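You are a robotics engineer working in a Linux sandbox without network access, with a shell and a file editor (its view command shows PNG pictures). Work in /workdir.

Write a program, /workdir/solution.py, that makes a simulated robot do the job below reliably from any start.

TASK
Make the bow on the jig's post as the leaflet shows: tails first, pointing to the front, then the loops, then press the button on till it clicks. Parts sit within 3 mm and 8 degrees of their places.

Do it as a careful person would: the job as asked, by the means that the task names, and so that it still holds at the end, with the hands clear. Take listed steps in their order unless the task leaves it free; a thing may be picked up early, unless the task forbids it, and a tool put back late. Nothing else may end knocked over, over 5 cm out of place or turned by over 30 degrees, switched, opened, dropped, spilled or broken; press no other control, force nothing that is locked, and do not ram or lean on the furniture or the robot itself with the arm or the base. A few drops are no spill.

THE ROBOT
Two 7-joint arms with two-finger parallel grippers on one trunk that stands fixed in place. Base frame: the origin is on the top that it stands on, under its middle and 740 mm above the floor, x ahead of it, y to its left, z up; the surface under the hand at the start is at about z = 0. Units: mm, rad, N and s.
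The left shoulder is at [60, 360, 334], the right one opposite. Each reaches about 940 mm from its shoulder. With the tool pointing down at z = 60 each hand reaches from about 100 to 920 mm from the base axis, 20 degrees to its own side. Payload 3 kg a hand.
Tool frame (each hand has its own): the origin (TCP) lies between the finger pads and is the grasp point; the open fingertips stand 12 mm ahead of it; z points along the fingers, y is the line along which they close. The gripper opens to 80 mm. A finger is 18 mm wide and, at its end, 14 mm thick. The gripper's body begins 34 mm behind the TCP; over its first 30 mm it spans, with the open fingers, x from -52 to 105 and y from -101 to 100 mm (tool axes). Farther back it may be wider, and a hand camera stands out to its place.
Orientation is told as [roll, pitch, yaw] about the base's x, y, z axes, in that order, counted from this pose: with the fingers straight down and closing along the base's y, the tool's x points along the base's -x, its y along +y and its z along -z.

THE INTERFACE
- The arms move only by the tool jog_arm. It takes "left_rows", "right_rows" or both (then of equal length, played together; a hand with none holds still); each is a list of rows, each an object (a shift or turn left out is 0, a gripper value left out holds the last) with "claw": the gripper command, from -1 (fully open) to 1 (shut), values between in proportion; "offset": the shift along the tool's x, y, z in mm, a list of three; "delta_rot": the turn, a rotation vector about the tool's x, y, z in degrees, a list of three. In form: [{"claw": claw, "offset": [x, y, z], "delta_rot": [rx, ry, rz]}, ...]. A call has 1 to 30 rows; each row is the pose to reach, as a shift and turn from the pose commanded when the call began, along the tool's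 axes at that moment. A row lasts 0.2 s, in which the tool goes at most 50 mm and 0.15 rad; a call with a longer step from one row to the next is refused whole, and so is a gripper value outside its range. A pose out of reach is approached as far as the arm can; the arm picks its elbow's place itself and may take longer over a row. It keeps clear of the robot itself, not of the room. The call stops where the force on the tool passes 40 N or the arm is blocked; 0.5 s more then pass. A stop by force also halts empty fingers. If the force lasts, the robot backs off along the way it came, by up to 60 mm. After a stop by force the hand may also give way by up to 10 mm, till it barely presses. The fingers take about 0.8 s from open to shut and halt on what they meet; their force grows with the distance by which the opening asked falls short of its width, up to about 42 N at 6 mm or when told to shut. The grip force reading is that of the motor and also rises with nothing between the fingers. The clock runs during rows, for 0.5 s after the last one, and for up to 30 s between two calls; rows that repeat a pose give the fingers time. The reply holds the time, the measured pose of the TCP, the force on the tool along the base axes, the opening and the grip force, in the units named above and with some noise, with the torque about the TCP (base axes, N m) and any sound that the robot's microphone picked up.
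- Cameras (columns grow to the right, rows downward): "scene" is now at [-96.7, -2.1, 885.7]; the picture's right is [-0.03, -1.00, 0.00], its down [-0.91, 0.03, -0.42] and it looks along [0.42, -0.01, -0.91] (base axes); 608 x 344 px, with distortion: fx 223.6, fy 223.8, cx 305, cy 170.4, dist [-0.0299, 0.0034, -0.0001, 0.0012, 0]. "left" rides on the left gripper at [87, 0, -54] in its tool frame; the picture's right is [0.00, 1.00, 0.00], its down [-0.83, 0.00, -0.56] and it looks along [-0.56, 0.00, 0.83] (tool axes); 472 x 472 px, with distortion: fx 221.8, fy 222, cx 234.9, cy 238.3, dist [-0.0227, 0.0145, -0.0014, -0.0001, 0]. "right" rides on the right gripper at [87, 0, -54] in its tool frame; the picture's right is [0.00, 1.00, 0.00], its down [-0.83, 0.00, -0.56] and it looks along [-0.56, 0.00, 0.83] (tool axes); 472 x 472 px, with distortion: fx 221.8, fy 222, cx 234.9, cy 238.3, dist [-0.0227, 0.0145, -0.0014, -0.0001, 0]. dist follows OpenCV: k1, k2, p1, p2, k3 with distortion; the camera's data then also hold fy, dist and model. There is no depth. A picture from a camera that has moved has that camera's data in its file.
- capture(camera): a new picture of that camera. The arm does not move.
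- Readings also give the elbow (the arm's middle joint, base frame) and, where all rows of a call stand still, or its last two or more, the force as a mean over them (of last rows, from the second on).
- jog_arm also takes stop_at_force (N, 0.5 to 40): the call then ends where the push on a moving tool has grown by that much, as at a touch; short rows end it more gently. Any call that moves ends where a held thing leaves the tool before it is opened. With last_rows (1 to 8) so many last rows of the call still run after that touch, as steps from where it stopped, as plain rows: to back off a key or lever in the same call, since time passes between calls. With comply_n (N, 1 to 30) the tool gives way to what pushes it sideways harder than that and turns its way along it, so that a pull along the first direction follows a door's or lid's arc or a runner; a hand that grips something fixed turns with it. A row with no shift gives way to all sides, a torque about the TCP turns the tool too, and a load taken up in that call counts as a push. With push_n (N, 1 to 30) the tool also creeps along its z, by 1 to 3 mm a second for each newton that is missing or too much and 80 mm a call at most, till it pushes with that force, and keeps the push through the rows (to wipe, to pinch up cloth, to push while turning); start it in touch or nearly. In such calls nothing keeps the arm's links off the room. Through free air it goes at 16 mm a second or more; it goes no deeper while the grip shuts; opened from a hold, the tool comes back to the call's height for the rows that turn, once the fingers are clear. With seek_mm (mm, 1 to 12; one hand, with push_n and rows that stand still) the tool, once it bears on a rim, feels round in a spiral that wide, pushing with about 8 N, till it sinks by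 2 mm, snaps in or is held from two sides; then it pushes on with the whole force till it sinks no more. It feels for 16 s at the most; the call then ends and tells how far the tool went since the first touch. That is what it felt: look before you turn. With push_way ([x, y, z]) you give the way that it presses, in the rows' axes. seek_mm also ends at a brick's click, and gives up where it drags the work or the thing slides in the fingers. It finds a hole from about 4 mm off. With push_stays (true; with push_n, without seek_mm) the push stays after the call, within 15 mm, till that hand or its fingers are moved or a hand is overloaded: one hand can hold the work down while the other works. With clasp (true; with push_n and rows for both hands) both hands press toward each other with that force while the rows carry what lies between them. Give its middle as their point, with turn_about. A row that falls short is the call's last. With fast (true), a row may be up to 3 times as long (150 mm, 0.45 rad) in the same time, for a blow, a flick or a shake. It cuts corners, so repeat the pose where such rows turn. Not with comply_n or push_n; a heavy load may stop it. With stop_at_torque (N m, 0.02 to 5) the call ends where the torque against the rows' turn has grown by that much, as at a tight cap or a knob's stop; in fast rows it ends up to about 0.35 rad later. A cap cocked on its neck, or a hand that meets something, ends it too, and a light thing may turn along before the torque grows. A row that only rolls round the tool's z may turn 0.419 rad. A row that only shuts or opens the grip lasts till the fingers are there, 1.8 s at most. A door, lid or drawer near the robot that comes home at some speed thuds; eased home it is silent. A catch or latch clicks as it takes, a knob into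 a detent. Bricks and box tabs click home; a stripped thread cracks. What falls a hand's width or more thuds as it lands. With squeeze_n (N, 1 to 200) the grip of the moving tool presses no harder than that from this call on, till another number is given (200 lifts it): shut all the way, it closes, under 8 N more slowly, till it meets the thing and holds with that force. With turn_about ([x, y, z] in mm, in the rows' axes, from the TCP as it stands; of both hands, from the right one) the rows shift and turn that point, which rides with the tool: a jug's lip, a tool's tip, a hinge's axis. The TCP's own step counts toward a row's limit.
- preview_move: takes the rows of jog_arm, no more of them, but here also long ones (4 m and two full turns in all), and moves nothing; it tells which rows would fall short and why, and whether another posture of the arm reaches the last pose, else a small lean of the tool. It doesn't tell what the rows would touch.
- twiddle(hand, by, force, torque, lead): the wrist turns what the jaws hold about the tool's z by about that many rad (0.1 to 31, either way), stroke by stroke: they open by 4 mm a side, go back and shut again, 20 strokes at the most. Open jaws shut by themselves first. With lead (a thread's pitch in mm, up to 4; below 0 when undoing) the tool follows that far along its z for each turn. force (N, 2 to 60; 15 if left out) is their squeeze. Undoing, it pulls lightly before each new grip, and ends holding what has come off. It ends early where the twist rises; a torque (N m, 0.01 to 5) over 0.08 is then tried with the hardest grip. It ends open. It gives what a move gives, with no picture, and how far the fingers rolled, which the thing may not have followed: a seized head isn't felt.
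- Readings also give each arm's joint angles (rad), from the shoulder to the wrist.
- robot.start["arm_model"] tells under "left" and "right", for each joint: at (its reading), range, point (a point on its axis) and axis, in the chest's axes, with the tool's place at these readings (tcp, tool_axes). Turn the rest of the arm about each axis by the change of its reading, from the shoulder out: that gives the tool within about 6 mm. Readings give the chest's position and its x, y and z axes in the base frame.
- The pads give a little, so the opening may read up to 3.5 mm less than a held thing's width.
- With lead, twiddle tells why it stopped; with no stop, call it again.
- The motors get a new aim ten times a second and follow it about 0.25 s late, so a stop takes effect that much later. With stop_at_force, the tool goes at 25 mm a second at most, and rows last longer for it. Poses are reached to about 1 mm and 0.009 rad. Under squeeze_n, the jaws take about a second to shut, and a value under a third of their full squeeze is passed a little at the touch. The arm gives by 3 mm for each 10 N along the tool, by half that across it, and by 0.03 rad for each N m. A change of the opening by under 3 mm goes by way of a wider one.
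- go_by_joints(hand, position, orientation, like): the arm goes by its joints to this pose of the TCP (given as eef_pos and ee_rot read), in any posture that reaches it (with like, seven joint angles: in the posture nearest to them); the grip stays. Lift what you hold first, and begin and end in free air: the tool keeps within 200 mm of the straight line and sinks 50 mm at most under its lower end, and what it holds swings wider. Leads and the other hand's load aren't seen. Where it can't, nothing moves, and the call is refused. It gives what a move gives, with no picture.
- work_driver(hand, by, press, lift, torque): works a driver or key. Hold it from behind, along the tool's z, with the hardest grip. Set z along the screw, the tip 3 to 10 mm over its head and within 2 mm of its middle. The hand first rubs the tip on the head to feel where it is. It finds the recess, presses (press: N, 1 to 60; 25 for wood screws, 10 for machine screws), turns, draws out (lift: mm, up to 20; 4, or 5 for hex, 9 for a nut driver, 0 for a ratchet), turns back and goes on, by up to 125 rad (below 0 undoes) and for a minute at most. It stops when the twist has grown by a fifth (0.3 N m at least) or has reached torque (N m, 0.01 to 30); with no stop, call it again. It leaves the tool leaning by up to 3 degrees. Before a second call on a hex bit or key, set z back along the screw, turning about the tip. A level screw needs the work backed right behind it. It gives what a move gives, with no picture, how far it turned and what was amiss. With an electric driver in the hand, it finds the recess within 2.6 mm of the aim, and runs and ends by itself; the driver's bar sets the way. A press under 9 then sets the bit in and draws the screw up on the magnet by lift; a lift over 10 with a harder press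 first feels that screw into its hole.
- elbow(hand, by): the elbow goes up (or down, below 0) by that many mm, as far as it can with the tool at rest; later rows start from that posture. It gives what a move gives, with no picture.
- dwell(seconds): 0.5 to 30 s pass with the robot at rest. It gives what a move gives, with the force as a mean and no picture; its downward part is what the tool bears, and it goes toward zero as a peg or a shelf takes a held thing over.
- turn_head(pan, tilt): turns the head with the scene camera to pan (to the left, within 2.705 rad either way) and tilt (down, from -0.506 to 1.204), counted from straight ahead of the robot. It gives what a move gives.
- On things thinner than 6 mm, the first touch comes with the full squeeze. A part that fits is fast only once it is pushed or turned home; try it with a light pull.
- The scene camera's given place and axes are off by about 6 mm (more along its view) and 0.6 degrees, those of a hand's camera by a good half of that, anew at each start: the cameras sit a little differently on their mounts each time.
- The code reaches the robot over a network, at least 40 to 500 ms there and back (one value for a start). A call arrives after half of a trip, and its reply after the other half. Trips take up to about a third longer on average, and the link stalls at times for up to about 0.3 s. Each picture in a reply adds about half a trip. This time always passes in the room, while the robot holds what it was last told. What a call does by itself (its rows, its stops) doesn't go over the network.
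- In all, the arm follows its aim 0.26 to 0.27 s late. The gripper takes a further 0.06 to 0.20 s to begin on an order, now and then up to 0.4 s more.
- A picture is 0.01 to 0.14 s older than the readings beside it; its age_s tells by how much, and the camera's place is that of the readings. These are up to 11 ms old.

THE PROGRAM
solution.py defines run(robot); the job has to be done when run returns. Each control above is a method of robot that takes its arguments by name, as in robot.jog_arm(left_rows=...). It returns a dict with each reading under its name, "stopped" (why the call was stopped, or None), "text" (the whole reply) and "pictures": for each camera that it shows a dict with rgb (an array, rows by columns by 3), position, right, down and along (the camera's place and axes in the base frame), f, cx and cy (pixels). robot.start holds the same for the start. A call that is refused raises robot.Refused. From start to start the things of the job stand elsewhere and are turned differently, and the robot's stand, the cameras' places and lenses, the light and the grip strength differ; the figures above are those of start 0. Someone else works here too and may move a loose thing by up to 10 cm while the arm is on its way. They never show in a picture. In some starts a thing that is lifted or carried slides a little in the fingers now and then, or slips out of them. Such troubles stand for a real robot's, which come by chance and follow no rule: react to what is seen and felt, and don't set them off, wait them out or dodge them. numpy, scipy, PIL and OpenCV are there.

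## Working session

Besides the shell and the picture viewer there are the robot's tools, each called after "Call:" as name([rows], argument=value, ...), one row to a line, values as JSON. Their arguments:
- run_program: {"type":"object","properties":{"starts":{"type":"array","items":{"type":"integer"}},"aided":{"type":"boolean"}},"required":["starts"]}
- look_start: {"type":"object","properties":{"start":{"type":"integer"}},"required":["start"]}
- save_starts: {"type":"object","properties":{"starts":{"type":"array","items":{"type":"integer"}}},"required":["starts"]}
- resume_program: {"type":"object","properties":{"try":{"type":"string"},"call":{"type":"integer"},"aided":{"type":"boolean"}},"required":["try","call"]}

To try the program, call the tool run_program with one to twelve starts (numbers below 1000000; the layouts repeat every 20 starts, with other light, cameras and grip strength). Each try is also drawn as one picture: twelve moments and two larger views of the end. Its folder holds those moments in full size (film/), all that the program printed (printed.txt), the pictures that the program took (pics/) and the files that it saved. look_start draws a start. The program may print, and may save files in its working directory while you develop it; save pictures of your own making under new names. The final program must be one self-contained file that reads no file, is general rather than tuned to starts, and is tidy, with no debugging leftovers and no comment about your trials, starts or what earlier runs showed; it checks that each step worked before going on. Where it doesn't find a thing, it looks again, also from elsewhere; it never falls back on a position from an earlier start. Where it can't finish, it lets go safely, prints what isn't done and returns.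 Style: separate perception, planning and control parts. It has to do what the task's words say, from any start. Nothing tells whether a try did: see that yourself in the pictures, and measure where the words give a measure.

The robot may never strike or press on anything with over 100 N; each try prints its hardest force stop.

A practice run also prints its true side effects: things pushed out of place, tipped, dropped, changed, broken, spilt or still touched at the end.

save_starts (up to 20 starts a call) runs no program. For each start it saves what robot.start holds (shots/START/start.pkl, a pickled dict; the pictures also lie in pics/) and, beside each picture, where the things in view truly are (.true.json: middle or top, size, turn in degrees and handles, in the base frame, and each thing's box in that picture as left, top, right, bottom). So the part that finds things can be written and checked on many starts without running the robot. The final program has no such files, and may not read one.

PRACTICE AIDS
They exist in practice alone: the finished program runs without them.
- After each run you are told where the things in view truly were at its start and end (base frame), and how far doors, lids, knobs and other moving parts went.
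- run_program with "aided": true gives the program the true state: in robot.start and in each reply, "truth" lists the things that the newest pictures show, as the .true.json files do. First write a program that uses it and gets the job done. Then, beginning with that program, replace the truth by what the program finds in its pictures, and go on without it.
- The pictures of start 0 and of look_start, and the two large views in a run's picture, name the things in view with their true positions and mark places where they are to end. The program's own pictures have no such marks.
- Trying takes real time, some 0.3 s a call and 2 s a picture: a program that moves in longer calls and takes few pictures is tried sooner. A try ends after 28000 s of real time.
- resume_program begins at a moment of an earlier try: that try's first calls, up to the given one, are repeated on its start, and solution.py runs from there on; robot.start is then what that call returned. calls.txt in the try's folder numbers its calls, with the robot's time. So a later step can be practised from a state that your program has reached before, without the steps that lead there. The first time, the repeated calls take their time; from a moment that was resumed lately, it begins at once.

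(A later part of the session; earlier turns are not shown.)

```bash
cd /workdir; cat dev/src/d_control.py dev/src/e_task.py
```

```text
# ======================================================================================
# Control
# ======================================================================================

CALL_BUDGET = 1500
HUB_SQUEEZE, BUTTON_SQUEEZE = 25, 200
PLAIN_POSTURE = (-0.5, 0.0, 2.5, 0.0, 1.1, 0.0)     # the joints after the first, with the elbow up


class GiveUp(Exception):
    """The job can't be finished; the message tells why."""


class Link:
    """The connection to the robot; it keeps the latest readings."""

    def __init__(self, robot):
        self.robot, self.readings, self.calls_left = robot, robot.start, CALL_BUDGET

    def ask(self, control, **arguments):
        self.calls_left -= 1
        if self.calls_left < 0:
            raise GiveUp("it took too many moves")
        return getattr(self.robot, control)(**arguments)

    def act(self, control, **arguments):
        self.readings = self.ask(control, **arguments)
        return self.readings

    def picture(self, camera):
        return self.ask("capture", camera=camera)["pictures"][camera]


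class Arm:
    """Moves of one arm, given as poses in the base frame."""

    def __init__(self, link, side):
        self.link, self.side = link, side
        self.yaw = wound(side, Pose(self.tcp, math.degrees(self.reading("ee_rot")[2]), 0.0)).yaw
        self.camera = Camera(CAMERA_MOUNT)
        self.heard = ""

    def reading(self, name):
        return self.link.readings[f"{self.side}_{name}"]

    @property
    def tcp(self):
        return np.array(self.reading("eef_pos"), float)

    @property
    def axes(self):
        return Rotation.from_euler("xyz", self.reading("ee_rot")).as_matrix() @ FINGERS_DOWN

    @property
    def opening(self):
        return self.reading("grip_width")

    @property
    def pose(self):
        roll, lean, yaw = np.degrees(self.reading("ee_rot"))
        return Pose(self.tcp, self.yaw + wrap(yaw - self.yaw), lean, roll)

    @property
    def holds(self):
        return 10 < self.opening < OPEN - 15

    def view(self, picture=None):
        return View(picture or self.link.picture(self.side), self.camera, self.tcp, self.axes, self.opening)

    def rows(self, poses):
        """The poses as rows; a turn goes on past half a circle the way it began."""
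        rows, last = [], np.zeros(3)
        for pose in poses:
            turn = Rotation.from_matrix(self.axes.T @ pose.axes).as_rotvec(degrees=True)
            other_way = turn * (1 - 360 / max(np.linalg.norm(turn), 1e-6))
            last = min(turn, other_way, key=lambda way: np.linalg.norm(way - last))
            rows.append({"offset": ((pose.tcp - self.tcp) @ self.axes).tolist(), "delta_rot": last.tolist()})
        return rows

    def jog(self, rows, **options):
        """Play the rows; returns why they were stopped, or None."""
        reply = self.link.act("jog_arm", **{f"{self.side}_rows": rows}, **options)
        self.heard += "".join(line for line in reply["text"].splitlines() if line.startswith("heard"))
        return reply["stopped"]

    def can_follow(self, poses):
        reply = self.link.ask("preview_move", **{f"{self.side}_rows": self.rows(poses)})
        return f"{self.side} hand would fall short" not in reply

    def follow(self, poses, step=42.0, opening=None, **options):
        """Go through the poses; returns whether the hand got to the last one."""
        steps = self.even_steps([self.pose, *poses], step)
        for first in range(0, len(steps), 22):
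            chunk = steps[first:first + 22]
            rows = self.rows(chunk)
            if opening is not None:
                rows[0]["claw"] = self.claw(opening)
            stopped = self.jog(rows + rows[-1:], **options)
            self.yaw = min(chunk, key=lambda pose: self.distance_to(pose, 2.0)).yaw
            if stopped or self.distance_to(chunk[-1], 1.5) > 6:
                return False
        return True

    def distance_to(self, pose, mm_per_degree):
        turn = math.degrees(Rotation.from_matrix(self.axes.T @ pose.axes).magnitude())
        return np.linalg.norm(pose.tcp - self.tcp) + mm_per_degree * turn

    @staticmethod
    def even_steps(poses, step):
        """Poses along the path that are near enough to each other for one row each."""
        lengths = [max(np.linalg.norm(b.tcp - a.tcp) / step, math.hypot(b.yaw - a.yaw, b.lean - a.lean, b.roll - a.roll) / 7.4)
                   for a, b in zip(poses, poses[1:])]
        marks = np.r_[0, np.cumsum(np.maximum(lengths, 1e-6))]
        steps = []
        for mark in np.linspace(0, marks[-1], math.ceil(marks[-1]) + 1)[1:]:
            leg = min(np.searchsorted(marks, mark), len(poses) - 1) - 1
            steps.append(poses[leg].towards(poses[leg + 1], (mark - marks[leg]) / (marks[leg + 1] - marks[leg])))
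        return steps

    def settle(self, pose):
        """Go to a near pose, and correct what is left over."""
        for _ in range(3):
            if not self.follow([pose], step=20):
                return False
            if self.distance_to(pose, 0.5) < 0.6:
                break
        return True

    def feel_down(self, pose, force, step=4.0, **options):
        """Go down to the pose till something is touched; returns how far above it the hand ended."""
        self.follow([pose], step=step, stop_at_force=force, **options)
        return self.tcp[2] - pose.tcp[2]

    def seek_down(self):
        """Press down lightly, and feel round till what is held sinks in."""
        self.jog([{}], push_n=8, seek_mm=6, push_way=(self.axes.T @ (0, 0, -1)).tolist())

    def rise(self, height):
        return self.follow([self.pose.shifted(z=height)], step=20)

    @staticmethod
    def claw(opening):
        return float(np.clip(1 - 2 * opening / OPEN, -1, 1))

    def open(self, opening):
        self.jog([{"claw": self.claw(opening)}])

    def shut(self, force):
        self.jog([{"claw": 1.0}], squeeze_n=force)

    @property
    def swing(self):
        """How far the upper arm is twisted, in rad; the elbow swings aside when the hand nears the base."""
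        return abs(self.reading("joint angles")[2])

    def raise_elbow(self):
        self.link.act("elbow", hand=self.side, by=300)

    def untwist(self):
        """Bring the arm back to its plain posture; the hand strays meanwhile, so it has to be high up."""
        heading = math.radians(heading_of(self.tcp - SHOULDERS[self.side]))
        with contextlib.suppress(self.link.robot.Refused):
            self.link.act("go_by_joints", hand=self.side, position=self.tcp.tolist(),
                          orientation=list(self.reading("ee_rot")), like=[heading, *PLAIN_POSTURE])


class Pilot:
    """Takes the arms across the table, clear of each other and of what is known to be there."""

    def __init__(self, robot, world):
        self.link, self.world = Link(robot), world
        self.arms = {side: Arm(self.link, side) for side in SIDES}

    def go(self, arm, pose, load=None):
        """Returns whether the hand got there, with its load if it has one; an empty hand opens."""
        for attempt in range(3):
            if load is not None and not arm.holds:
                return False
            if attempt:
                arm.raise_elbow()
            path = next(filter(arm.can_follow, Router(self.world, arm.side, arm.pose, pose, load).choices()), None)
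            if path and arm.follow(path, opening=OPEN if load is None else None):
                return load is None or arm.holds
            if attempt and not path:
                break
        return False

    def park(self, arm, busy_y):
        pose = parking(self.world, arm.side, busy_y)
        if arm.distance_to(pose, 1) > 40 and self.go(arm, pose):
            if arm.swing > 0.5:
                arm.raise_elbow()
            if arm.swing > 1.2 and arm.rise(60):
                arm.untwist()

    def free_arm(self, side, *places):
        """That arm, with the other one out of its way to these places."""
        other = next(arm for arm in self.arms.values() if arm.side != side)
        self.park(other, SIDES[other.side] * max(SIDES[other.side] * place[1] for place in places))
        return self.arms[side]


# ======================================================================================
# The task
# ======================================================================================

SURVEY_HEIGHT, SEARCH_HEIGHT, INSPECTION_HEIGHT = 380.0, 300.0, 220.0
SEARCH_PLACES = np.array([(x, sign * y, 0) for x, y in ((-130, 260), (110, 300), (0, 500)) for sign in (1, -1)]
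                         + [(-120, 0, 0)], float)
SHIFT_AND_TURN, TURN_ONLY = (0.5, 0.5, 0, 1, 0, 0), (0, 0, 0, 1, 0, 0)
ATTEMPTS = 14
HEADING_AIM, HEADING_LIMIT = 3.0, 8.0


def first(results):
    """The first of the results that is not None; the later ones are not worked out."""
    return next((result for result in results if result is not None), None)


def needed(result, failure):
    if result is None:
        raise GiveUp(failure)
    return result


class Scout:
    """Takes the cameras to where they can see, and keeps the world up to date."""

    def __init__(self, pilot):
        self.pilot, self.world = pilot, pilot.world

    def survey(self):
        """Find the jig, the leaflet and the parts."""
        world, arms, pictures = self.world, self.pilot.arms, self.pilot.link.readings["pictures"]
        first_views = [arm.view(pictures[side]) for side, arm in arms.items()]
        for arm in arms.values():
            arm.follow([Pose(at_height(arm.tcp, SURVEY_HEIGHT), arm.pose.yaw, 0.0)], opening=OPEN)
        rough = world.board = needed(first(find_board([view]) for view in self.scene_views(pictures["scene"])),
                                     "the jig wasn't found")
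        for side in sorted(SIDES, key=lambda side: -SIDES[side] * rough.centre[1]):
            self.pilot.go(arms[side], lookout(side, rough.to_world(np.array([20, 290 * SIDES[side], 0])), SURVEY_HEIGHT))
        views = [arm.view() for arm in arms.values()]
        for view, first_view in zip(views, first_views):
            view.camera.mount = find_mount([first_view, view])
            view.camera.wood = find_wood(view)

        def glances(*places):
            yield views
            yield from ([view] for view in self.views_of(rough.to_world(np.array(places)), SURVEY_HEIGHT))

        board = first(fit_board(seen, rough, 24) for seen in glances((0, 60, 0), (0, -60, 0)))
        world.board = needed(board, "the jig's post wasn't found")
        world.post = Column(board.centre, POST_RADIUS, POST_TOP)
        leaflet = first(find_leaflet(seen, board) for seen in glances((80, 0, 0), (80, 200, 0), (80, -200, 0)))
        world.leaflet = needed(leaflet, "the leaflet wasn't found")
        world.loose = find_parts(views, world, RECIPE)
        self.search(RECIPE, board.to_world(SEARCH_PLACES))
        world.first_places = [part.base for part in world.loose.values()]
        self.measure_post()

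    def scene_views(self, picture):
        """The head's view as it was, then with the arms apart and the head turned."""
        camera = Camera(None)
        yield View(picture, camera)
        for side, arm in self.pilot.arms.items():
            self.pilot.go(arm, Pose(at_height(SHOULDERS[side] + (380, 60 * SIDES[side], 0), SURVEY_HEIGHT), 0.0, 0.0))
        for pan in (0.0, 0.4, -0.4):
            self.pilot.link.act("turn_head", pan=pan, tilt=1.05)
            yield View(self.pilot.link.picture("scene"), camera)

    def view_from(self, side, pose):
        arm = self.pilot.free_arm(side, pose.tcp)
        return arm.view() if self.pilot.go(arm, pose) else None

    def views_of(self, places, height):
        """A view from above on each of the places that a hand can get over."""
        for place in places:
            view = first(self.view_from(side, pose) for side, pose in lookouts(self.world, place, height)[:3])
            if view is not None:
                yield view

    def measure_post(self):
        """Place the post from close by, by its flanks and by the plate at its foot."""
        world = self.world
        for side in sorted(SIDES, key=lambda side: -SIDES[side] * world.post.centre[1]):
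            views = [view for pose in post_lookouts(world, side) if (view := self.view_from(side, pose))]
            board = fit_board(views, world.board, 6) if len(views) > 1 else None
            if board is not None:
                flanks = fit_post(views, board)
                centre = board.centre if flanks is None else (board.centre + flanks) / 2
                world.board, world.post = replace(board, centre=centre), replace(world.post, centre=centre)
                return
        raise GiveUp("the jig's post wasn't seen from close by")

    def search(self, kinds, places):
        """Look at the places till none of these parts is missing."""
        views = self.views_of(places, SEARCH_HEIGHT)
        while (missing := [kind for kind in kinds if kind not in self.world.loose]) and (view := next(views, None)):
            self.world.loose.update(find_parts([view], self.world, missing))

    def find_again(self, kind, place):
        """Find a part that is not where it should be, however it lies; it was last known to be near that place."""
        self.world.loose.pop(kind, None)
        others = sorted(self.world.board.to_world(SEARCH_PLACES), key=lambda other: flat_distance(other, place))
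        part = first(self.inspect(kind, at_height(spot, 0)) for spot in (place, *others))
        if part is not None and not part.on_table and flat_distance(part.base, place) > 90:
            part = self.inspect(kind, at_height(part.base, 0)) or part
        self.world.loose[kind] = needed(part, f"the {kind.name} couldn't be found")
        return part

    def inspect(self, kind, place):
        views = list(self.views_of([place + (0, 70, 0), place - (0, 70, 0)], INSPECTION_HEIGHT))
        return find_resting(views, self.world, kind, place) if len(views) > 1 else None

    def recheck(self, arm, part):
        """Look at a part on the table from the hand over it; returns it as it lies now, or None if it isn't there."""
        found = find_parts([arm.view()], self.world, [part.kind])
        self.world.loose.update(found)
        return found.get(part.kind)

    def on_post(self, kind, arm):
        """The part as it sits on the post, seen from that hand or else from above; or None."""
        seat = self.world.seated(kind)
        places = seat.base + np.array([(0, 0, 0), (-40, 40, 0)])
        views = itertools.chain([arm.view()], self.views_of(places, 210))
        return first(measure_part(view, seat, TURN_ONLY, kind.period / 2) for view in views)

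    def review_bow(self):
        """Measure from above, top down, how the ribbon parts are turned in the end."""
        for view in itertools.islice(self.views_of([self.world.post.centre], INSPECTION_HEIGHT), 1):
            covers = []
            for kind, part in reversed(list(self.world.stacked.items())):
                if kind.bands:
                    self.world.stacked[kind] = measure_part(view, part, TURN_ONLY, 30, covers) or part
                covers.append(self.world.stacked[kind])


class Builder:
    """Puts the parts on the post one by one, and checks each step."""

    def __init__(self, robot):
        self.world, self.hold = World(), None
        self.pilot = Pilot(robot, self.world)
        self.scout, self.arms = Scout(self.pilot), self.pilot.arms

    def build(self):
        self.scout.survey()
        for kind in RECIPE:
            self.add(kind)
        self.scout.review_bow()

    def add(self, kind):
        world, failed = self.world, []
        for arm in self.arms.values():
            if arm.swing > 1.2:
                self.pilot.park(arm, world.post.centre[1])
        for _ in range(ATTEMPTS):
            if kind not in world.loose:
                self.scout.find_again(kind, world.post.centre)
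            part = world.loose[kind]
            plan = self.approach(part, failed)
            if plan is not None and not self.carry_out(plan):
                failed.append(plan)
                if not part.on_table:
                    self.scout.find_again(kind, part.base)
            if kind in world.stacked:
                return self.align(kind)
        raise GiveUp(f"the {kind.name} didn't go on the post")

    def approach(self, part, failed):
        """Bring a hand over the part; returns the plan to go on with, or None if there has to be a new one."""
        world = self.world
        for plan in Planner(world, part.kind).plans(part):
            if any(map(plan.repeats, failed)):
                continue
            arm = self.arms[plan.side]
            if self.hover(plan):
                if part.on_table:
                    seen = self.scout.recheck(arm, part)
                    if seen is None:
                        seen = self.scout.find_again(part.kind, part.base)
                        if not (seen.is_near(part) and seen.on_table and self.hover(plan)):
                            return None
                    plan = plan.updated(seen)
                    if not seen.is_near(part) or not hand_fits(world, plan.side, plan.grasp, plan.part, TIGHT):
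                        return None
                if not plan.grasp.width or any(map(arm.can_follow, errands(world, plan))):
                    return plan
            failed.append(plan)
        raise GiveUp(f"no hand can take the {part.kind.name}")

    def hover(self, plan):
        arm = self.pilot.free_arm(plan.side, self.world.post.centre, plan.part.base, plan.goal.base)
        return self.pilot.go(arm, plan.grip.shifted(z=HOVER))

    def carry_out(self, plan):
        """Returns False if the plan itself proved bad; a part that slips out is looked for again."""
        arm, kind = self.arms[plan.side], plan.part.kind
        if not self.lower_to(arm, plan.grip, plan.grasp):
            return False
        if not plan.grasp.width:
            return self.slide(arm, plan)
        if not self.take(arm, plan):
            return False
        done = self.carry(arm, plan) and (self.seat(arm, plan) if plan.onto_post else self.put_down(arm, plan.goal))
        if self.hold is not None and not arm.holds:
            self.recover(arm, kind)
            return True
        if not done:
            self.put_back(arm, plan.part)
        return done

    def lower_to(self, arm, grip, grasp):
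        """Feel down to the pose with the fingers apart; goes back up if they land on something."""
        start = arm.pose
        if (arm.follow([grip.shifted(z=30)], step=10, opening=grasp.opening) and arm.settle(grip.shifted(z=22))
                and arm.feel_down(grip, 4) < 3.5):
            return True
        arm.follow([replace(arm.pose, tcp=at_height(arm.tcp, start.tcp[2]))], step=10)
        return False

    def slide(self, arm, plan):
        way = unit(plan.goal.base - plan.part.base)
        arrived = arm.follow([plan.grasp.pose(plan.side, plan.goal).shifted(*6 * way)], step=4, stop_at_force=8)
        arm.follow([arm.pose.shifted(*-5 * way)])
        arm.rise(HOVER)
        self.scout.find_again(plan.part.kind, plan.goal.base)
        return arrived

    def take(self, arm, plan):
        """Shut the fingers, and see how the part has settled between them."""
        arm.shut(BUTTON_SQUEEZE if plan.part.kind is BUTTON else HUB_SQUEEZE)
        if abs(arm.opening - plan.grasp.width) > 5:
            arm.open(plan.grasp.opening)
            arm.rise(HOVER)
            return False
        self.hold = Hold(arm.side, arm.pose, plan.part)
        if plan.grasp.on_hub:
            seen = measure_part(arm.view(), self.hold.centred().part, SHIFT_AND_TURN, leeway=3)
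            self.hold = Hold(arm.side, arm.pose, seen or plan.part).centred()
        return True

    def carry(self, arm, plan):
        arm.rise(HOVER)
        return self.pilot.go(arm, self.hold.pose_for(plan.goal).shifted(z=plan.descent), self.hold.load)

    def put_down(self, arm, goal):
        """Lower the part from over the goal to the table, and let go."""
        arm.feel_down(self.hold.pose_for(goal).shifted(z=1), 4, 3)
        if not arm.holds:
            return False
        self.world.loose[goal.kind] = replace(goal, heading=self.hold.carried_to(arm.pose).heading)
        self.let_go(arm, HOVER)
        return True

    def put_back(self, arm, part):
        """Return the part to where it was taken from."""
        arm.rise(max(0.0, POST_TOP + POST_GAP - self.hold.carried_to(arm.pose).base[2]))
        if not (self.pilot.go(arm, self.hold.pose_for(part).shifted(z=HOVER), self.hold.load) and self.put_down(arm, part)):
            if arm.holds:
                raise GiveUp(f"the {part.kind.name} couldn't be put back")
            self.recover(arm, part.kind)

    def let_go(self, arm, height):
        """Part the fingers a little, draw them up by that height, and only then open them wide."""
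        arm.open(arm.opening + 7)
        self.hold = None
        arm.follow([arm.pose.shifted(z=height)], step=8)
        arm.follow([arm.pose.shifted(z=15)], opening=OPEN)

    def recover(self, arm, kind):
        """Find a part that has slipped out of the fingers."""
        place, self.hold = self.hold.carried_to(arm.pose).base, None
        self.scout.find_again(kind, place)

    def seat(self, arm, plan):
        """From over the post, thread the part on and let it go on its seat."""
        world, kind = self.world, plan.part.kind
        if kind.bands:
            self.review_hold(arm)
        aim, arm.heard = self.hold.pose_for(plan.goal), ""
        if not (arm.settle(aim.shifted(z=plan.descent - 3)) and self.thread(arm, aim, plan)):
            return False
        if kind is BUTTON and not self.press_home(arm):
            return False
        self.let_go(arm, max(20.0, POST_TOP + 14 - plan.goal.base[2]))
        seen = plan.goal if kind is BUTTON else self.scout.on_post(kind, arm)
        world.stacked[kind] = needed(seen, f"the {kind.name} weren't seen on the post")
        del world.loose[kind]
        return True

    def review_hold(self, arm):
        """Allow for any turn of the part in the fingers."""
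        expected = self.hold.carried_to(arm.pose)
        seen = measure_part(arm.view(), expected, SHIFT_AND_TURN, swing=16)
        if seen is not None:
            self.hold = Hold(arm.side, arm.pose, replace(expected, heading=seen.heading))

    def thread(self, arm, aim, plan):
        """Lower the part along the post; where it catches, give way and feel round. Returns whether it got down."""
        short = arm.feel_down(aim, 3.5 if plan.part.kind is BUTTON else 6, 3)
        for attempt in range(4):
            if arm.holds and short > 5:
                if attempt:
                    arm.seek_down()
                    aim = replace(aim, tcp=at_height(arm.tcp, aim.tcp[2]))
                short = arm.feel_down(aim, 10, 2, comply_n=2)
        return arm.holds and short <= 5

    def press_home(self, arm):
        """Press the button till it clicks; where no click is heard, a light pull tells whether it is fast."""
        for force in (12, 20, 30):
            if "snap" not in arm.heard:
                arm.feel_down(arm.pose.shifted(z=-8), force, 1.5)
        return "snap" in arm.heard or not arm.follow([arm.pose.shifted(z=12)], step=1.5, stop_at_force=5) and arm.holds

    def align(self, kind):
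        """Lift the top part a little by its hub and turn it, if it doesn't point as the leaflet shows."""
        world = self.world
        for attempt in range(3):
            part = world.stacked[kind]
            if not kind.bands or abs(world.turn_needed(part)) <= HEADING_AIM:
                return
            for side, grasp in turning_grasps(world, part)[attempt:attempt + 4]:
                arm, grip = self.pilot.free_arm(side, part.base), grasp.pose(side, part)
                clearance = max(30.0, POST_TOP + 14 - part.base[2])
                if self.pilot.go(arm, grip.shifted(z=clearance + 15)) and self.lower_to(arm, grip, grasp):
                    arm.shut(HUB_SQUEEZE)
                    part = measure_part(arm.view(), part, TURN_ONLY, swing=10) or part
                    hold, turn = Hold(side, arm.pose, part), world.turn_needed(part)
                    arm.rise(3)
                    arm.follow([hold.pose_for(replace(part, heading=part.heading + share * turn)).shifted(z=3)
                                for share in span(0, 1, 0.1)], stop_at_force=15)
                    self.let_go(arm, clearance)
                    world.stacked[kind] = self.scout.on_post(kind, arm) or hold.carried_to(arm.pose)
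                    break

    def faults(self):
        """What is not as the leaflet shows it."""
        world = self.world
        return ([f"the {kind.name}: not on the post" for kind in RECIPE if kind not in world.stacked]
                + [f"the {kind.name}: turned by {world.turn_needed(part):.0f} degrees"
                   for kind, part in world.stacked.items() if kind.bands and abs(world.turn_needed(part)) > HEADING_LIMIT])

    def withdraw(self):
        """Set down whatever is still held, and take both hands clear."""
        self.pilot.link.calls_left = 60
        for arm in self.arms.values():
            if self.hold is not None and self.hold.side == arm.side:
                arm.feel_down(arm.pose.shifted(z=-self.hold.carried_to(arm.pose).base[2]), 4, 3)
                self.let_go(arm, POST_TOP)
            if self.world.board is not None:
                self.pilot.park(arm, self.world.board.centre[1])


def run(robot):
    builder = Builder(robot)
    for step in (builder.build, builder.withdraw):
        try:
            step()
        except (GiveUp, robot.Refused) as reason:
            print(f"Stopped: {reason}.")
    faults = builder.faults()
    print("Not done: " + "; ".join(faults) + "." if faults else "The bow is made.")
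```

```bash
cd /workdir; cat dev/build.sh; cat dev/spy.py 2>/dev/null || find . -name spy.py; ls runs/034_start102/film runs/034_start102/pics | head -80
```

```text
#!/bin/bash
# build.sh [dev [rig-file]]
cd /workdir/dev/src
cat a_model.py b_perception.py c_plan.py d_control.py e_task.py > /workdir/solution.py
[ -n "$1" ] && cat ../spy.py $2 >> /workdir/solution.py
python3 -m py_compile /workdir/solution.py && wc -l /workdir/solution.py


# ---------------------------------------------------------------- DEV ONLY
import pickle, time, builtins, functools, traceback
LOG = []
OUT = open('trace.txt', 'w')
def tr(*a): builtins.print('  ' * DEPTH[0], *a, file=OUT, flush=True, sep=' ')
def say(*a): builtins.print(*a); tr(*a)
DEPTH = [0]; STACK = []; SPY = [None]; NOTES = []
NAMES = {"banded ribbon tails": TAILS, "snowflake ribbon loops": SNOWFLAKE, "red striped ribbon loops": STRIPED,
         "dotted ribbon loops": DOTTED, "small lime ribbon loops": LIME, "red bow button": BUTTON}
np.set_printoptions(precision=1, suppress=True, linewidth=200)
class Spy:
    def __init__(s, robot):
        s.r = robot; s.start = robot.start; s.Refused = robot.Refused; s.T = {}; s.last = robot.start; s.n = 0; s.note(robot.start); s.world = None
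        for c, p in robot.start.get('pictures', {}).items(): LOG.append(dict(tag='start', cam=c, pic=p, read={k: v for k, v in s.last.items() if k not in ('pictures',)}, truth=dict(s.T)))
    def note(s, r):
        for t in r.get('truth', []): s.T[t['name']] = t
    def __getattr__(s, name):
        def f(**k):
            s.n += 1
            r = getattr(s.r, name)(**k); s.note(r)
            if 'left_eef_pos' in r: s.last = r
            if name == 'capture':
                tr(f'pic {len(LOG)} {k["camera"]} call {s.n}')
                LOG.append(dict(tag=' '.join(STACK[-3:]), cam=k['camera'], pic=r['pictures'][k['camera']], read={k: v for k, v in s.last.items() if k not in ('pictures', 'arm_model')}, truth={t['name']: t for t in r.get('truth', [])}, seen=dict(s.T), world=plain_world(), cam_state=cam_state()))
            if name == 'preview_move' and 'every row' not in r['text']: tr('preview:', r['text'].replace('\n', ' ').split('(row')[-1][:120])
            if name != 'preview_move' and r.get('stopped') and 'as much as was asked' not in r['stopped']:
                tr('STOP', s.n, r['stopped'][:150]); NOTES.append('slip' if 'left the tool' in r['stopped'] else 'STOP')
            if 'heard' in r['text']: tr([l for l in r['text'].splitlines() if 'heard' in l])
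            if 'seek_mm' in k: tr('SEEK', r['text'][:300].replace('\n', ' ')); NOTES.append('seek')
            if name in ('elbow', 'go_by_joints'): tr(name, k['hand'], r[k['hand'] + '_joint angles']); NOTES.extend(['untwist'] * (name != 'elbow'))
            return r
        return f
    def raw(s, kind): return [s.T.get(n) for n, k in NAMES.items() if k is kind][0]
    def part(s, kind):
        t = s.raw(kind)
        if t is None: return None
        h = t['yaw'] + (90 if kind is TAILS else 0)
        p = at_height(t['centre'], t['centre'][2] - t['size'][2] / 2) + (about_z(h) @ (56, 0, 0) if kind is TAILS else 0)
        if p[2] < 3: p[2] = 0
        return Part(kind, p, h)
BUILDER = [None]
_init = Builder.__init__
def _keep(self, robot): _init(self, robot); BUILDER[0] = self
Builder.__init__ = _keep
def plain_world():
    w = BUILDER[0].world; P = lambda d: {k.name: (p.base, p.heading, tuple(p.tilt)) for k, p in d.items()}
    return dict(board=w.board and (w.board.centre, w.board.heading), leaflet=w.leaflet and (w.leaflet.foot, w.leaflet.heading), loose=P(w.loose), stacked=P(w.stacked))
def cam_state(): return {s: (a.camera.mount, a.camera.wood) for s, a in BUILDER[0].arms.items()}
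def brief(x, truth=False):
    if isinstance(x, Part):
        s = f'{x.kind.name[:4]}{x.base} h{x.heading:.0f}' + (f' t{np.array(x.tilt)}' if any(x.tilt) else '')
        t = SPY[0].part(x.kind) if truth else None
        if t: s += f' ERR{np.r_[x.base - t.base, wrap(x.heading - t.heading, x.kind.period) * bool(x.kind.bands)]} tilt{SPY[0].raw(x.kind)["tilt"]}'
        return s
    if isinstance(x, Kind): return x.name[:4]
    if isinstance(x, Plan): return f'Plan({x.side} {x.grasp.twist}/{x.grasp.lean} w{x.grasp.width} {"post" if x.onto_post else "SHIFT"} {brief(x.goal)} c{x.cost:.0f})'
    if isinstance(x, Pose): return f'Pose{np.round([*x.tcp, x.yaw, x.lean, x.roll])}'
    if isinstance(x, Arm): return x.side
    if isinstance(x, Board): return f'Board{x.centre} {x.heading:.1f}'
    if isinstance(x, Leaflet): return f'Leaflet{x.foot} {x.heading:.1f}'
    if isinstance(x, dict): return '{' + ', '.join(brief(v, truth) for v in x.values()) + '}'
    if isinstance(x, (float, np.floating)): return f'{x:.1f}'
    if isinstance(x, np.ndarray): return str(x) if x.size < 7 else '..'
    if isinstance(x, (list, tuple)): return '[' + ' '.join(brief(v, truth) for v in x[:6]) + ']' if x and isinstance(x[0], (Kind, Part)) else '..'
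    if isinstance(x, (str, bool, int, np.bool_)) or x is None: return str(x)
    return '.'
def traced(f, enter=True, only_false=False):
    @functools.wraps(f)
    def g(*a, **k):
        head = f.__name__ + '(' + ' '.join(b for b in map(brief, a) if b.strip('.')) + ')'
        if enter: tr('>', head, f'call {SPY[0].n}')
        DEPTH[0] += enter; STACK.append(f.__name__ + ''.join(':' + brief(v)[:4] for v in a if isinstance(v, (Kind, Part)))); t = time.process_time()
        try: r = f(*a, **k)
        finally: DEPTH[0] -= enter; STACK.pop()
        dt = time.process_time() - t
        if not (only_false and r) and (r is not None or not enter): tr('<' if enter else '=', f.__name__ if enter else head, '->', brief(r, True), f'cpu {dt:.0f}' if dt > 3 else '')
        if f.__name__ in ('recover', 'put_back', 'slide') or f.__name__ == 'find_again' and 'recover' not in str(STACK): NOTES.append(f.__name__)
        if f.__name__ in ('go', 'lower_to', 'take', 'thread') and not r:
            NOTES.extend(['!' + f.__name__] * (f.__name__ != 'go' or a[1].opening > 10))
            if f.__name__ == 'go': tr('   at', brief(a[1].pose), a[1].reading('joint angles'))
        return r
    return g
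for cls in (Scout, Builder):
    for n, f in list(vars(cls).items()):
        if callable(f) and not n.startswith('_') and n not in ('scene_views', 'views_of', 'faults', 'view_from', 'build', 'carry_out', 'let_go'): setattr(cls, n, traced(f))
Pilot.go = traced(Pilot.go, False, True)
_fd = traced(Arm.feel_down, False)
def _feel(self, *a, **k):
    r = _fd(self, *a, **k)
    if r > 5 and 'press_home' not in STACK: tr('   force', self.reading('wrist_force'), 'off', self.tcp - a[0].tcp, self.reading('joint angles'), str(self.link.readings['stopped'])[:60])
    return r
Arm.feel_down = _feel
for n in ('find_board', 'fit_board', 'fit_post', 'find_leaflet', 'find_parts', 'measure_part', 'find_mount', 'find_resting'):
    if n in globals(): globals()[n] = traced(globals()[n], False)
_run = run
def run(robot):
    spy = SPY[0] = Spy(robot)
    if 'rig' in globals(): rig(spy)
    try: _run(spy)
    except Exception: say(traceback.format_exc()[-700:])
    finally:
        if spy.T: say('true turns', [int(wrap(spy.part(k).heading - k.heading, k.period)) for k in RECIPE[:5] if spy.part(k)], 'calls', spy.n, ' '.join(NOTES))
        else: say('calls', spy.n, ' '.join(NOTES))
        pickle.dump(LOG, open('log.pkl', 'wb'))
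runs/034_start102/film:
00_0s.png
01_26s.png
02_45s.png
03_72s.png
04_97s.png
05_120s.png
06_153s.png
07_183s.png
08_229s.png
09_285s.png
10_335s.png
11_405s.png

runs/034_start102/pics:
000_left.json
000_left.png
000_right.json
000_right.png
000_scene.json
000_scene.png
008_left.json
008_left.png
009_right.json
009_right.png
016_left.json
016_left.png
019_left.json
019_left.png
023_left.json
023_left.png
027_left.json
027_left.png
035_left.json
035_left.png
105_left.json
105_left.png
114_left.json
114_left.png
125_left.json
125_left.png
135_left.json
135_left.png
146_left.json
146_left.png
153_left.json
153_left.png
164_left.json
164_left.png
171_left.json
171_left.png
182_left.json
182_left.png
191_left.json
191_left.png
202_left.json
202_left.png
209_left.json
209_left.png
220_left.json
220_left.png
228_left.json
228_left.png
239_left.json
239_left.png
248_left.json
248_left.png
259_left.json
259_left.png
267_left.json
267_left.png
278_left.json
278_left.png
287_left.json
287_left.png
298_left.json
298_left.png
306_left.json
306_left.png
317_left.json
```

```bash
cd /workdir; cat dev/src/b_perception.py
```

```text
# ======================================================================================
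# Perception
# ======================================================================================

CAMERA_MOUNT = np.array([86.6, 0.0, -53.6])
PAD_OUTLINE = np.array([(10, 1, 9.4), (10, 8.35, 9.4), (10, 8.35, -4.7), (-8.5, 8.35, -4.7), (-8.5, 1, -4.7)])


def climb(score, start, steps, halvings=5):
    """Walk uphill along the parameters, with ever shorter steps; returns the top and its score.

    The score function takes many sets of parameters at once, one to a row.
    """
    steps = np.diag(np.array(steps, float))
    steps = steps[steps.any(1)]
    singles = np.vstack([steps, -steps])
    moves = np.vstack([0 * singles[:1], singles, *(a + b for a, b in itertools.combinations(singles, 2))])
    best = np.array(start, float)
    for scale in 0.5 ** np.arange(halvings):
        for _ in range(15):
            scores = score(best + scale * moves)
            best = best + scale * moves[np.argmax(scores)]
            if scores.max() <= scores[0]:
                break
    return best, scores.max()


def ramp(values, low, high):
    return np.clip((values - low) / (high - low), 0, 1)


def blurred(image, sigma):
    return cv2.GaussianBlur(image, (0, 0), sigma)


def sample(image, pixels):
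    """The image's values at those pixels; zero outside of it."""
    flat = pixels.reshape(-1, 2).astype(np.float32)
    padded = np.vstack([flat, np.zeros((1024 - len(flat) % 1024, 2), np.float32)]).reshape(-1, 1024, 2)
    values = cv2.remap(image, padded, None, cv2.INTER_LINEAR, borderMode=cv2.BORDER_CONSTANT, borderValue=0)
    return values.reshape(-1, *image.shape[2:])[:len(flat)].reshape(*pixels.shape[:-1], *image.shape[2:])


def placed(points, poses):
    """The points as they lie in each pose: x, y, z, a heading and perhaps a pitch and a roll."""
    turns = Rotation.from_euler("ZYX"[:poses.shape[1] - 3], poses[:, 3:], degrees=True).inv().as_matrix()
    return (points.reshape(-1, 3) @ turns + poses[:, None, :3]).reshape(len(poses), *points.shape)


@dataclass
class Camera:
    """What is learnt about a camera: its place on the hand, and how the bare table looks to it."""

    mount: np.ndarray
    wood: np.ndarray = None


class View:
    """A picture with the camera that took it; a hand's camera is placed from the hand's pose."""

    def __init__(self, picture, camera, tcp=None, tool=None, opening=OPEN):
        self.camera, self.tcp, self.tool, self.opening = camera, tcp, tool, opening
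        self.given_position = np.array(picture["position"], float)
        self.axes = Rotation.from_matrix(np.column_stack([picture[name] for name in ("right", "down", "along")])).as_matrix()
        self.lens = np.array([[picture["f"], 0, picture["cx"]], [0, picture["fy"], picture["cy"]], [0, 0, 1]])
        rgb = np.asarray(picture["rgb"], np.uint8)
        maps = cv2.initUndistortRectifyMap(self.lens, np.array(picture["dist"], float), None, self.lens,
                                           rgb.shape[1::-1], cv2.CV_32FC1)
        self.rgb = cv2.remap(rgb, *maps, cv2.INTER_CUBIC, borderMode=cv2.BORDER_REPLICATE).astype(np.float32) + 4

    @property
    def position(self):
        return self.given_position if self.tcp is None else self.tcp + self.tool @ self.camera.mount

    def project(self, points):
        matrix = self.lens @ self.axes.T
        x, y, depth = matrix @ points.reshape(-1, 3).T - (matrix @ self.position)[:, None]
        pixels = np.clip(np.array([x, y]) / np.maximum(depth, 1e-3), -30000, 30000)
        return pixels.T.reshape(*points.shape[:-1], 2)

    def at(self, image, points):
        return sample(image, self.project(points))

    def part_in_front(self, solid):
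        """The corners of a convex solid, cut off just in front of the camera."""
        depths = (solid - self.position) @ self.axes[:, 2] - 8
        cuts = [solid[i] + (solid[j] - solid[i]) * depths[i] / (depths[i] - depths[j])
                for i in np.flatnonzero(depths > 0) for j in np.flatnonzero(depths <= 0)]
        return np.array([*solid[depths > 0], *cuts])

    def mask(self, solids, margin=0):
        """The pixels covered by these convex solids, each given by its corners."""
        canvas = np.zeros(self.rgb.shape[:2], np.float32)
        for solid in map(self.part_in_front, solids):
            if len(solid):
                hull = cv2.convexHull(np.round(16 * self.project(solid)).astype(np.int32))
                cv2.fillConvexPoly(canvas, hull, 1.0, cv2.LINE_8, 4)
        return cv2.dilate(canvas, np.ones((2 * margin + 1, 2 * margin + 1)))

    @cached_property
    def open_sight(self):
        """1 where the camera's own hand is not in the way."""
        blocks = [] if self.tcp is None else [block for block in hand_blocks(self.opening) if block[2][1] > -43]
        return 1 - self.mask([grid(*block) @ self.tool.T + self.tcp for block in blocks], margin=2)

    @cached_property
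    def brightness(self):
        return np.log(self.rgb.mean(2))

    @cached_property
    def chroma(self):
        """Rosiness and paleness: logarithms of colour ratios, much the same in light and in shade."""
        red, green, blue = np.log(blurred(self.rgb, 0.7)).transpose(2, 0, 1)
        return np.dstack([red - green + 0.45 * (blue - green), blue - green])

    @cached_property
    def inks(self):
        """How much of each pixel is red, green, white and tan; the bare table is none of them."""
        rosy, pale = (self.chroma - self.camera.wood).transpose(2, 0, 1)
        red = ramp(rosy, 0.12, 0.7)
        green = (1 - red) * np.maximum(ramp(-pale, 0.08, 0.22), ramp(-rosy, 0.05, 0.2))
        white = (1 - red - green) * ramp(pale, 0.08, 0.16)
        tan = (1 - red - green - white) * ramp(rosy, 0.02, 0.05)
        return np.dstack([red, green, white, tan]).astype(np.float32)


def edge_contrast(view, image, edges, gap):
    """Rise of the image across the edges, from their right to their left as the camera sees them."""
    pixels = view.project(edges)
    along = np.gradient(pixels, axis=-2)
    across = gap * along[..., ::-1] * (1, -1) / (np.linalg.norm(along, axis=-1, keepdims=True) + 1e-9)
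    return sample(image, pixels + across) - sample(image, pixels - across)


def edges_between(corners, count=8, trim=0.15):
    """Points along each side of the open polygon, short of its corners."""
    corners, shares = np.asarray(corners, float), np.linspace(trim, 1 - trim, count)[:, None]
    return corners[..., :-1, None, :] + shares * np.diff(corners, axis=-2)[..., None, :]


def find_mount(views):
    """Where the camera truly sits on its hand, from the outlines of the dark finger pads."""
    def contrast(shifts, images, gap):
        total = 0
        for view, image in zip(views, images):
            pad = edges_between(PAD_OUTLINE + (0, view.opening / 2, 0))
            pads = np.vstack([pad, (pad * (1, -1, 1))[:, ::-1]]) - (shifts @ camera_axes.T)[:, None, None]
            rises = edge_contrast(view, image, pads @ view.tool.T + view.tcp, gap)
            total = total + np.tanh(rises / 1.5).mean((1, 2))
        return total

    camera_axes = views[0].tool.T @ views[0].axes
    soft, sharp = ([blurred(view.brightness, sigma) for view in views] for sigma in (1.5, 0.8))
    shifts = grid(span(-11, 11, 1), span(-11, 11, 1), span(-22, 22, 2))
    shift = shifts[np.argmax(contrast(shifts, soft, 2.2))]
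    shift, _ = climb(lambda shifts: contrast(shifts, sharp, 1.2), shift, (0.4, 0.4, 0.8))
    return views[0].camera.mount + camera_axes @ shift


def find_wood(view):
    """The chroma of the bare table: the commonest of the yellowish colours in the picture."""
    colours = view.chroma[(view.open_sight > 0) & (view.chroma[..., 1] < -0.15)]
    wood = np.median(colours, axis=0)
    for _ in range(3):
        wood = np.median(colours[np.argsort(np.linalg.norm((colours - wood) * (3, 1), axis=1))[:len(colours) // 2]], axis=0)
    return wood


def rectangle_edges(front, back, half_width, z, count):
    """Points round a level rectangle, anticlockwise as seen from above."""
    return edges_between([(front, half_width, z), (front, -half_width, z), (back, -half_width, z),
                          (back, half_width, z), (front, half_width, z)], count, 0.08)


def seen_contrast(view, image, edges, gap):
    return edge_contrast(view, image, edges, gap) * (view.at(view.open_sight, edges) > 0.99)


def find_board(views):
    """The dark board on the bright table, roughly; None unless it also shows its green plate."""
    edges = rectangle_edges(Board.FRONT, Board.BACK, Board.HALF_WIDTH, Board.HEIGHT / 2, 8)
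    gaps = [12 * view.lens[0, 0] / view.position[2] for view in views]
    images = [-blurred(view.brightness, gap / 2) for view, gap in zip(views, gaps)]

    def contrast(poses):
        rises = np.max([seen_contrast(view, image, placed(edges, poses), gap)
                        for view, image, gap in zip(views, images, gaps)], axis=0)
        sides = np.tanh(rises / 0.4).mean(2)
        return (sides.mean(1) + sides.min(1)) / 2

    poses = grid(span(150, 750, 12), span(-600, 600, 12), [0], [-12, 0, 12])
    pose, score = climb(contrast, poses[np.argmax(contrast(poses))], (4, 4, 0, 2), 3)
    board = Board(pose[:3], pose[3])
    plate, beside = (board.to_world(grid(span(-30, 10, 5), ys, [Board.HEIGHT])) for ys in ([-8, 0, 8], [-60, 60]))
    greener = max(np.median(view.at(view.chroma[..., 0], beside)) - np.median(view.at(view.chroma[..., 0], plate))
                  for view in views)
    return board if score > 0.4 and greener > 0.15 else None


def fit_board(views, board, leeway):
    """The board's exact place, from the outline of the green plate round the post; or None."""
    edges = rectangle_edges(-35, 35, 15, Board.HEIGHT + 0.5, 12)

    def contrast(poses, gap):
        return sum(seen_contrast(view, blurred(view.inks[..., GREEN], gap / 2), placed(edges, poses), gap).mean((1, 2))
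                   for view in views) / len(views)

    poses = (*board.centre, board.heading) + grid(span(-leeway, leeway, 2), span(-leeway, leeway, 2), [0], [0])
    pose, score = climb(lambda poses: contrast(poses, 2), poses[np.argmax(contrast(poses, 3))], (1, 1, 0, 1), 4)
    return Board(pose[:3], pose[3]) if score > 0.25 else None


def fit_post(views, board):
    """The post's axis, from its two flanks in close views from different sides; or None."""
    heights = np.r_[span(50, POST_SHOULDER - 2, 2), span(POST_SHOULDER + 3, POST_TOP - 5, 2)]
    radii = np.where(heights < POST_SHOULDER, POST_RADIUS, POST_RADIUS - 1)[:, None]
    axis = grid([0], [0], heights)
    images = [blurred(view.brightness, 0.8) for view in views]

    def contrast(poses):
        total = 0
        for view, image in zip(views, images):
            right = radii * unit(np.cross(board.centre - view.position, (0, 0, 1)))
            flanks = placed(np.array([axis + right, (axis - right)[::-1]]), poses)
            total = total + np.tanh(seen_contrast(view, image, flanks, 1.5) / 0.3).mean((1, 2))
        return total / len(views)

    poses = (*board.centre, 0) + grid(span(-4, 4, 0.5), span(-4, 4, 0.5), [0], [0])
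    pose, score = climb(contrast, poses[np.argmax(contrast(poses))], (0.3, 0.3, 0, 0), 3)
    return pose[:3] if score > 0.5 else None


def find_leaflet(views, board):
    """The white leaflet behind the board, from the lower part of its outline; or None."""
    half, slope = Leaflet.HALF_WIDTH, np.array([1 / Leaflet.RISE, 0, 1])
    edges = edges_between([(0, half, 0) + 70 * slope, (0, half, 0), (0, 0, 0), (0, -half, 0), (0, -half, 0) + 70 * slope], 14, 0.05)

    def contrast(poses, gap):
        rises = [seen_contrast(view, blurred(view.inks[..., WHITE], gap / 2), placed(edges, poses), gap) for view in views]
        return np.max(rises, axis=0).mean(2) @ (0.15, 0.35, 0.35, 0.15)

    poses = (*board.centre, board.heading) + grid(span(90, 330, 8), span(-300, 300, 12), [0], span(-20, 20, 4))
    pose, score = climb(lambda poses: contrast(poses, 3), poses[np.argmax(contrast(poses, 7))], (4, 6, 0, 1.5), 4)
    return Leaflet(pose[:3], pose[3]) if score > 0.45 else None


@dataclass(frozen=True, eq=False)
class Pattern:
    """Points spread in no order over a part's face, each with its ink and standing for that area."""

    points: np.ndarray
    inks: np.ndarray
    area: float

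    def only(self, chosen):
        return Pattern(self.points[chosen], self.inks[chosen], self.area)

    def thinned(self, count):
        return Pattern(self.points[:count], self.inks[:count], self.area * max(1, len(self.inks) / count))


def button_pattern():
    """A red ball on a red stem, with a ring round it that is not red."""
    ball = np.random.default_rng(0).normal(size=(500, 3))
    ball = BUTTON.reach * ball / np.linalg.norm(ball, axis=1, keepdims=True) + (0, 0, BUTTON.height - BUTTON.reach)
    stem = [about_z(turn) @ (10.5, 0, z) for turn in range(0, 360, 8) for z in (0.5, 3)]
    ring = [about_z(turn) @ (21, 0, 17) for turn in range(0, 360, 2)]
    return Pattern(np.vstack([ball, stem, ring]), np.repeat([RED, BARE], [len(ball) + len(stem), len(ring)]), 1.0)


def ribbon_pattern(kind, step=1.5):
    """The print on the bands' upper faces, and the top of the hub round its eyelet."""
    along, aside = grid(np.arange(HUB_RADIUS + 1, kind.reach - 3, step), np.arange(-24.75, 25, step)).T
    share = aside / kind.band_half_width(along)
    inside = (np.abs(share) < 1) & (along < kind.reach - kind.notch * (1 - np.abs(share)))
    face = np.column_stack([along, aside, kind.band_face(along)])[inside]
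    face_inks = kind.printed(along, share * kind.half_width)[inside]
    hub = grid(np.arange(-9.75, 10, step), np.arange(-9.75, 10, step), [HUB_HEIGHT])
    hub = hub[np.abs(flat_distance(hub, (0, 0)) - 9) < 1.5]
    return Pattern(np.vstack([*(face @ about_z(band).T for band in kind.bands), hub]),
                   np.r_[np.tile(face_inks, len(kind.bands)), np.full(len(hub), kind.hub_ink)], step ** 2)


@lru_cache(maxsize=None)
def pattern_of(kind):
    pattern = ribbon_pattern(kind) if kind.bands else button_pattern()
    return pattern.only(np.random.default_rng(0).permutation(len(pattern.inks)))


class Evidence:
    """What a view says for or against each ink at each pixel, with known things left out."""

    CHANCE = 0.35       # a pattern explains nothing where less than this share of it matches

    def __init__(self, view, board=None):
        self.view, self.sight = view, view.open_sight.copy()
        self.gains = np.dstack([view.inks - self.CHANCE, -view.inks[..., RED]])
        if board is not None:
            # The board's own colour passes for tan or white.
            on_board = view.mask(board.solids(), margin=2)[..., None] > 0
            vivid = view.inks[..., [RED, GREEN]].sum(2, keepdims=True)
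            self.gains[..., [WHITE, TAN]] = np.where(on_board, -self.CHANCE * vivid, self.gains[..., [WHITE, TAN]])

    def leave_out(self, *things):
        self.sight *= 1 - self.view.mask([solid for thing in things for solid in thing.solids()], margin=2)
        return self

    def facing(self, part):
        """The points of the part's pattern that its own ribbon does not hide from the camera."""
        pattern, distances, plain = pattern_of(part.kind), span(5, 65, 6), Part(part.kind, np.zeros(3), 0.0)
        rays = (self.view.position - part.base) @ part.axes - pattern.points
        steps = pattern.points[:, None] + distances[:, None] * (rays / np.linalg.norm(rays, axis=1, keepdims=True))[:, None]
        return pattern.only((steps[..., 2] - plain.bands_top(steps, 0, Kind.band_face) > 0.12 * distances).all(1))

    def scorer(self, pattern, blur):
        """A function that tells how much area the pattern explains in each pose; blur is in mm."""
        sigma = max(0.4, blur * self.view.lens[0, 0] / self.view.position[2])
        sets = [(blurred(self.gains[..., ink] * self.sight, sigma), pattern.points[pattern.inks == ink])
                for ink in np.unique(pattern.inks)]
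        return lambda poses: pattern.area * sum((self.view.at(image, placed(points, poses)).sum(1)
                                                 for image, points in sets), np.zeros(len(poses)))


def pose_row(part):
    return np.r_[part.base, part.heading, part.tilt]


def part_at(kind, row):
    return Part(kind, row[:3], row[3], tuple(row[4:]))


def fit_part(evidences, part, free=(1, 1, 0, 1, 0, 0), swing=0):
    """Change the free ones of the part's pose till it best explains the views; returns it and the area.

    All headings within the swing are tried first.
    """
    steps = np.multiply(free, [1, 1, 1] + 3 * [bool(part.kind.bands)])
    patterns = [evidence.facing(part) for evidence in evidences]
    poses = pose_row(part) + grid([0], [0], [0], span(-swing, swing, 2), [0], [0])
    for blur, count in ((2.5, 400), (0.6, 1600)):
        scorers = [evidence.scorer(pattern.thinned(count), blur) for evidence, pattern in zip(evidences, patterns)]

        def explained(poses):
            return sum(scorer(poses) for scorer in scorers)

        pose, area = climb(explained, poses[np.argmax(explained(poses))], steps * blur, 3)
        poses = pose[None]
    return part_at(part.kind, pose), area


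def likeness(evidences, part):
    """How the part's pattern correlates with what the views show there, and the share of it that is seen."""
    shown, printed = [], []
    for evidence in evidences:
        pattern = evidence.facing(part)
        pattern = pattern.only(evidence.view.at(evidence.sight, part.to_world(pattern.points)) > 0.99)
        shown.append(evidence.view.at(evidence.view.inks, part.to_world(pattern.points))[:, [RED, GREEN]])
        printed.append(pattern.inks[:, None] == (RED, GREEN))
    share = max(map(len, shown)) / len(pattern_of(part.kind).inks)
    if share < 0.02:
        return 0.0, 0.0
    shown, printed = ((np.vstack(inks) - np.vstack(inks).mean(0)).ravel() for inks in (shown, printed))
    return shown @ printed / (np.linalg.norm(shown) * np.linalg.norm(printed) + 1), share


def is_shown(evidences, part, least_share):
    correlation, share = likeness(evidences, part)
    return correlation > part.kind.least_likeness and share > least_share


def hub_places(evidence, kind, places):
    """Those of the places where that kind's hub could lie: its ink is there, and red or green is near."""
    view, inks = evidence.view, np.maximum(evidence.gains, 0) * evidence.sight[..., None]
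    pixel, tops = view.lens[0, 0] / view.position[2], places + (0, 0, HUB_HEIGHT)
    own = inks[..., kind.hub_ink] + inks[..., GREEN] * (kind.hub_ink == TAN)
    vivid = inks[..., RED] + inks[..., GREEN]
    return places[(view.at(blurred(own, 4 * pixel), tops) > 0.12) & (view.at(blurred(vivid, 8 * pixel), tops) > 0.03)]


def rough_poses(evidences, kind, places, count, roll=0.0):
    """A few different poses, with the hub at one of the places, in which the part explains most."""
    scorers = [evidence.scorer(pattern_of(kind).thinned(100), 4) for evidence in evidences]
    for evidence in evidences:
        places = hub_places(evidence, kind, places)
    if len(places):
        batches = [np.hstack([places, np.tile((heading, 0, roll), (len(places), 1))])
                   for heading in (np.arange(0, kind.period, 9) if kind.bands else [0])]
        poses = np.vstack(batches)
        areas = np.concatenate([sum(scorer(batch) for scorer in scorers) for batch in batches])
        for _ in range(count):
            pose = poses[np.argmax(areas)]
            areas[(flat_distance(poses, pose) < 12) & (np.abs(wrap(poses[:, 3] - pose[3], kind.period)) < 20)] = -np.inf
            yield part_at(kind, pose)


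def search_table(evidences, kind, board):
    """The place on the table where the part explains most, or None; and how much that is."""
    places = board.to_world(grid(span(-430, 400, 5), span(-720, 720, 5), [0]))
    places = places[board.top(places, 0) < 0]
    fits = [fit_part(evidences, part) for evidence in evidences for part in rough_poses([evidence], kind, places, 3)]
    return max(fits, key=lambda fit: fit[1], default=(None, 0.0))


def find_parts(views, world, wanted):
    """The wanted parts that lie flat on the table in these views, and other loose ones that are well seen.

    Each is looked for where it was, then everywhere; a pixel goes to the part that explains most.
    """
    evidences = [Evidence(view, world.board).leave_out(world.leaflet, *world.stacked.values()) for view in views]
    found, missing = {}, [kind for kind in wanted if kind not in world.loose]

    def explain(part):
        for evidence in evidences:
            evidence.leave_out(part)

    def take(part):
        if part is not None and is_shown(evidences, part, 0.25 if part.kind in wanted else 0.6):
            found[part.kind] = part
            explain(part)
        return part is not None and part.kind in found

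    for known in [world.loose[kind] for kind in RECIPE if kind in world.loose]:
        if known.kind not in wanted and (likeness(evidences, known)[1] < 0.6 or not known.on_table):
            explain(known)
        elif not known.on_table or not take(fit_part(evidences, known)[0]):
            missing.append(known.kind)
    for part, area in sorted((search_table(evidences, kind, world.board) for kind in missing), key=lambda fit: -fit[1]):
        if part is not None and fit_part(evidences, part)[1] < 0.9 * area:
            part, _ = search_table(evidences, part.kind, world.board)
        take(part)
    return found


def find_resting(views, world, kind, place):
    """The part however it has come to rest near that place, from views of it from two sides; or None."""
    evidences = [Evidence(view, world.board).leave_out(world.leaflet) for view in views]
    places = place + grid(span(-240, 240, 5), span(-240, 240, 5), span(0, 72, 12))
    things = [world.board, *world.others(kind)]
    ceiling = np.max([thing.top(places, kind.reach / 2) for thing in things], axis=0)
    places = places[(places[:, 2] <= np.maximum(ceiling + 6, 0)) & (places[:, 2] > world.board.top(places, 0) - 8)]
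    guesses = [*rough_poses(evidences, kind, places, 8),
               *(part for roll in (-45, 45) if kind.is_loops for part in rough_poses(evidences, kind, places, 4, roll))]
    fits = [fit_part(evidences, part, (1, 1, 1, 1, 1, 1))[0] for part in guesses]
    part = max((part for part in fits if is_shown(evidences, part, 0.5)),
               key=lambda part: likeness(evidences, part)[0], default=None)
    if part is not None and part.base[2] < 4 and math.hypot(*part.tilt) < 4:
        return fit_part(evidences, part.levelled())[0]
    return part


def measure_part(view, part, free, swing=0, covers=(), leeway=7):
    """The pose of a part that should be about there, under those covers; None if the view doesn't show it."""
    evidences = [Evidence(view).leave_out(*covers)]
    seen, _ = fit_part(evidences, part, free, swing)
    return seen if np.linalg.norm(seen.base - part.base) < leeway and is_shown(evidences, seen, 0.2) else None
```

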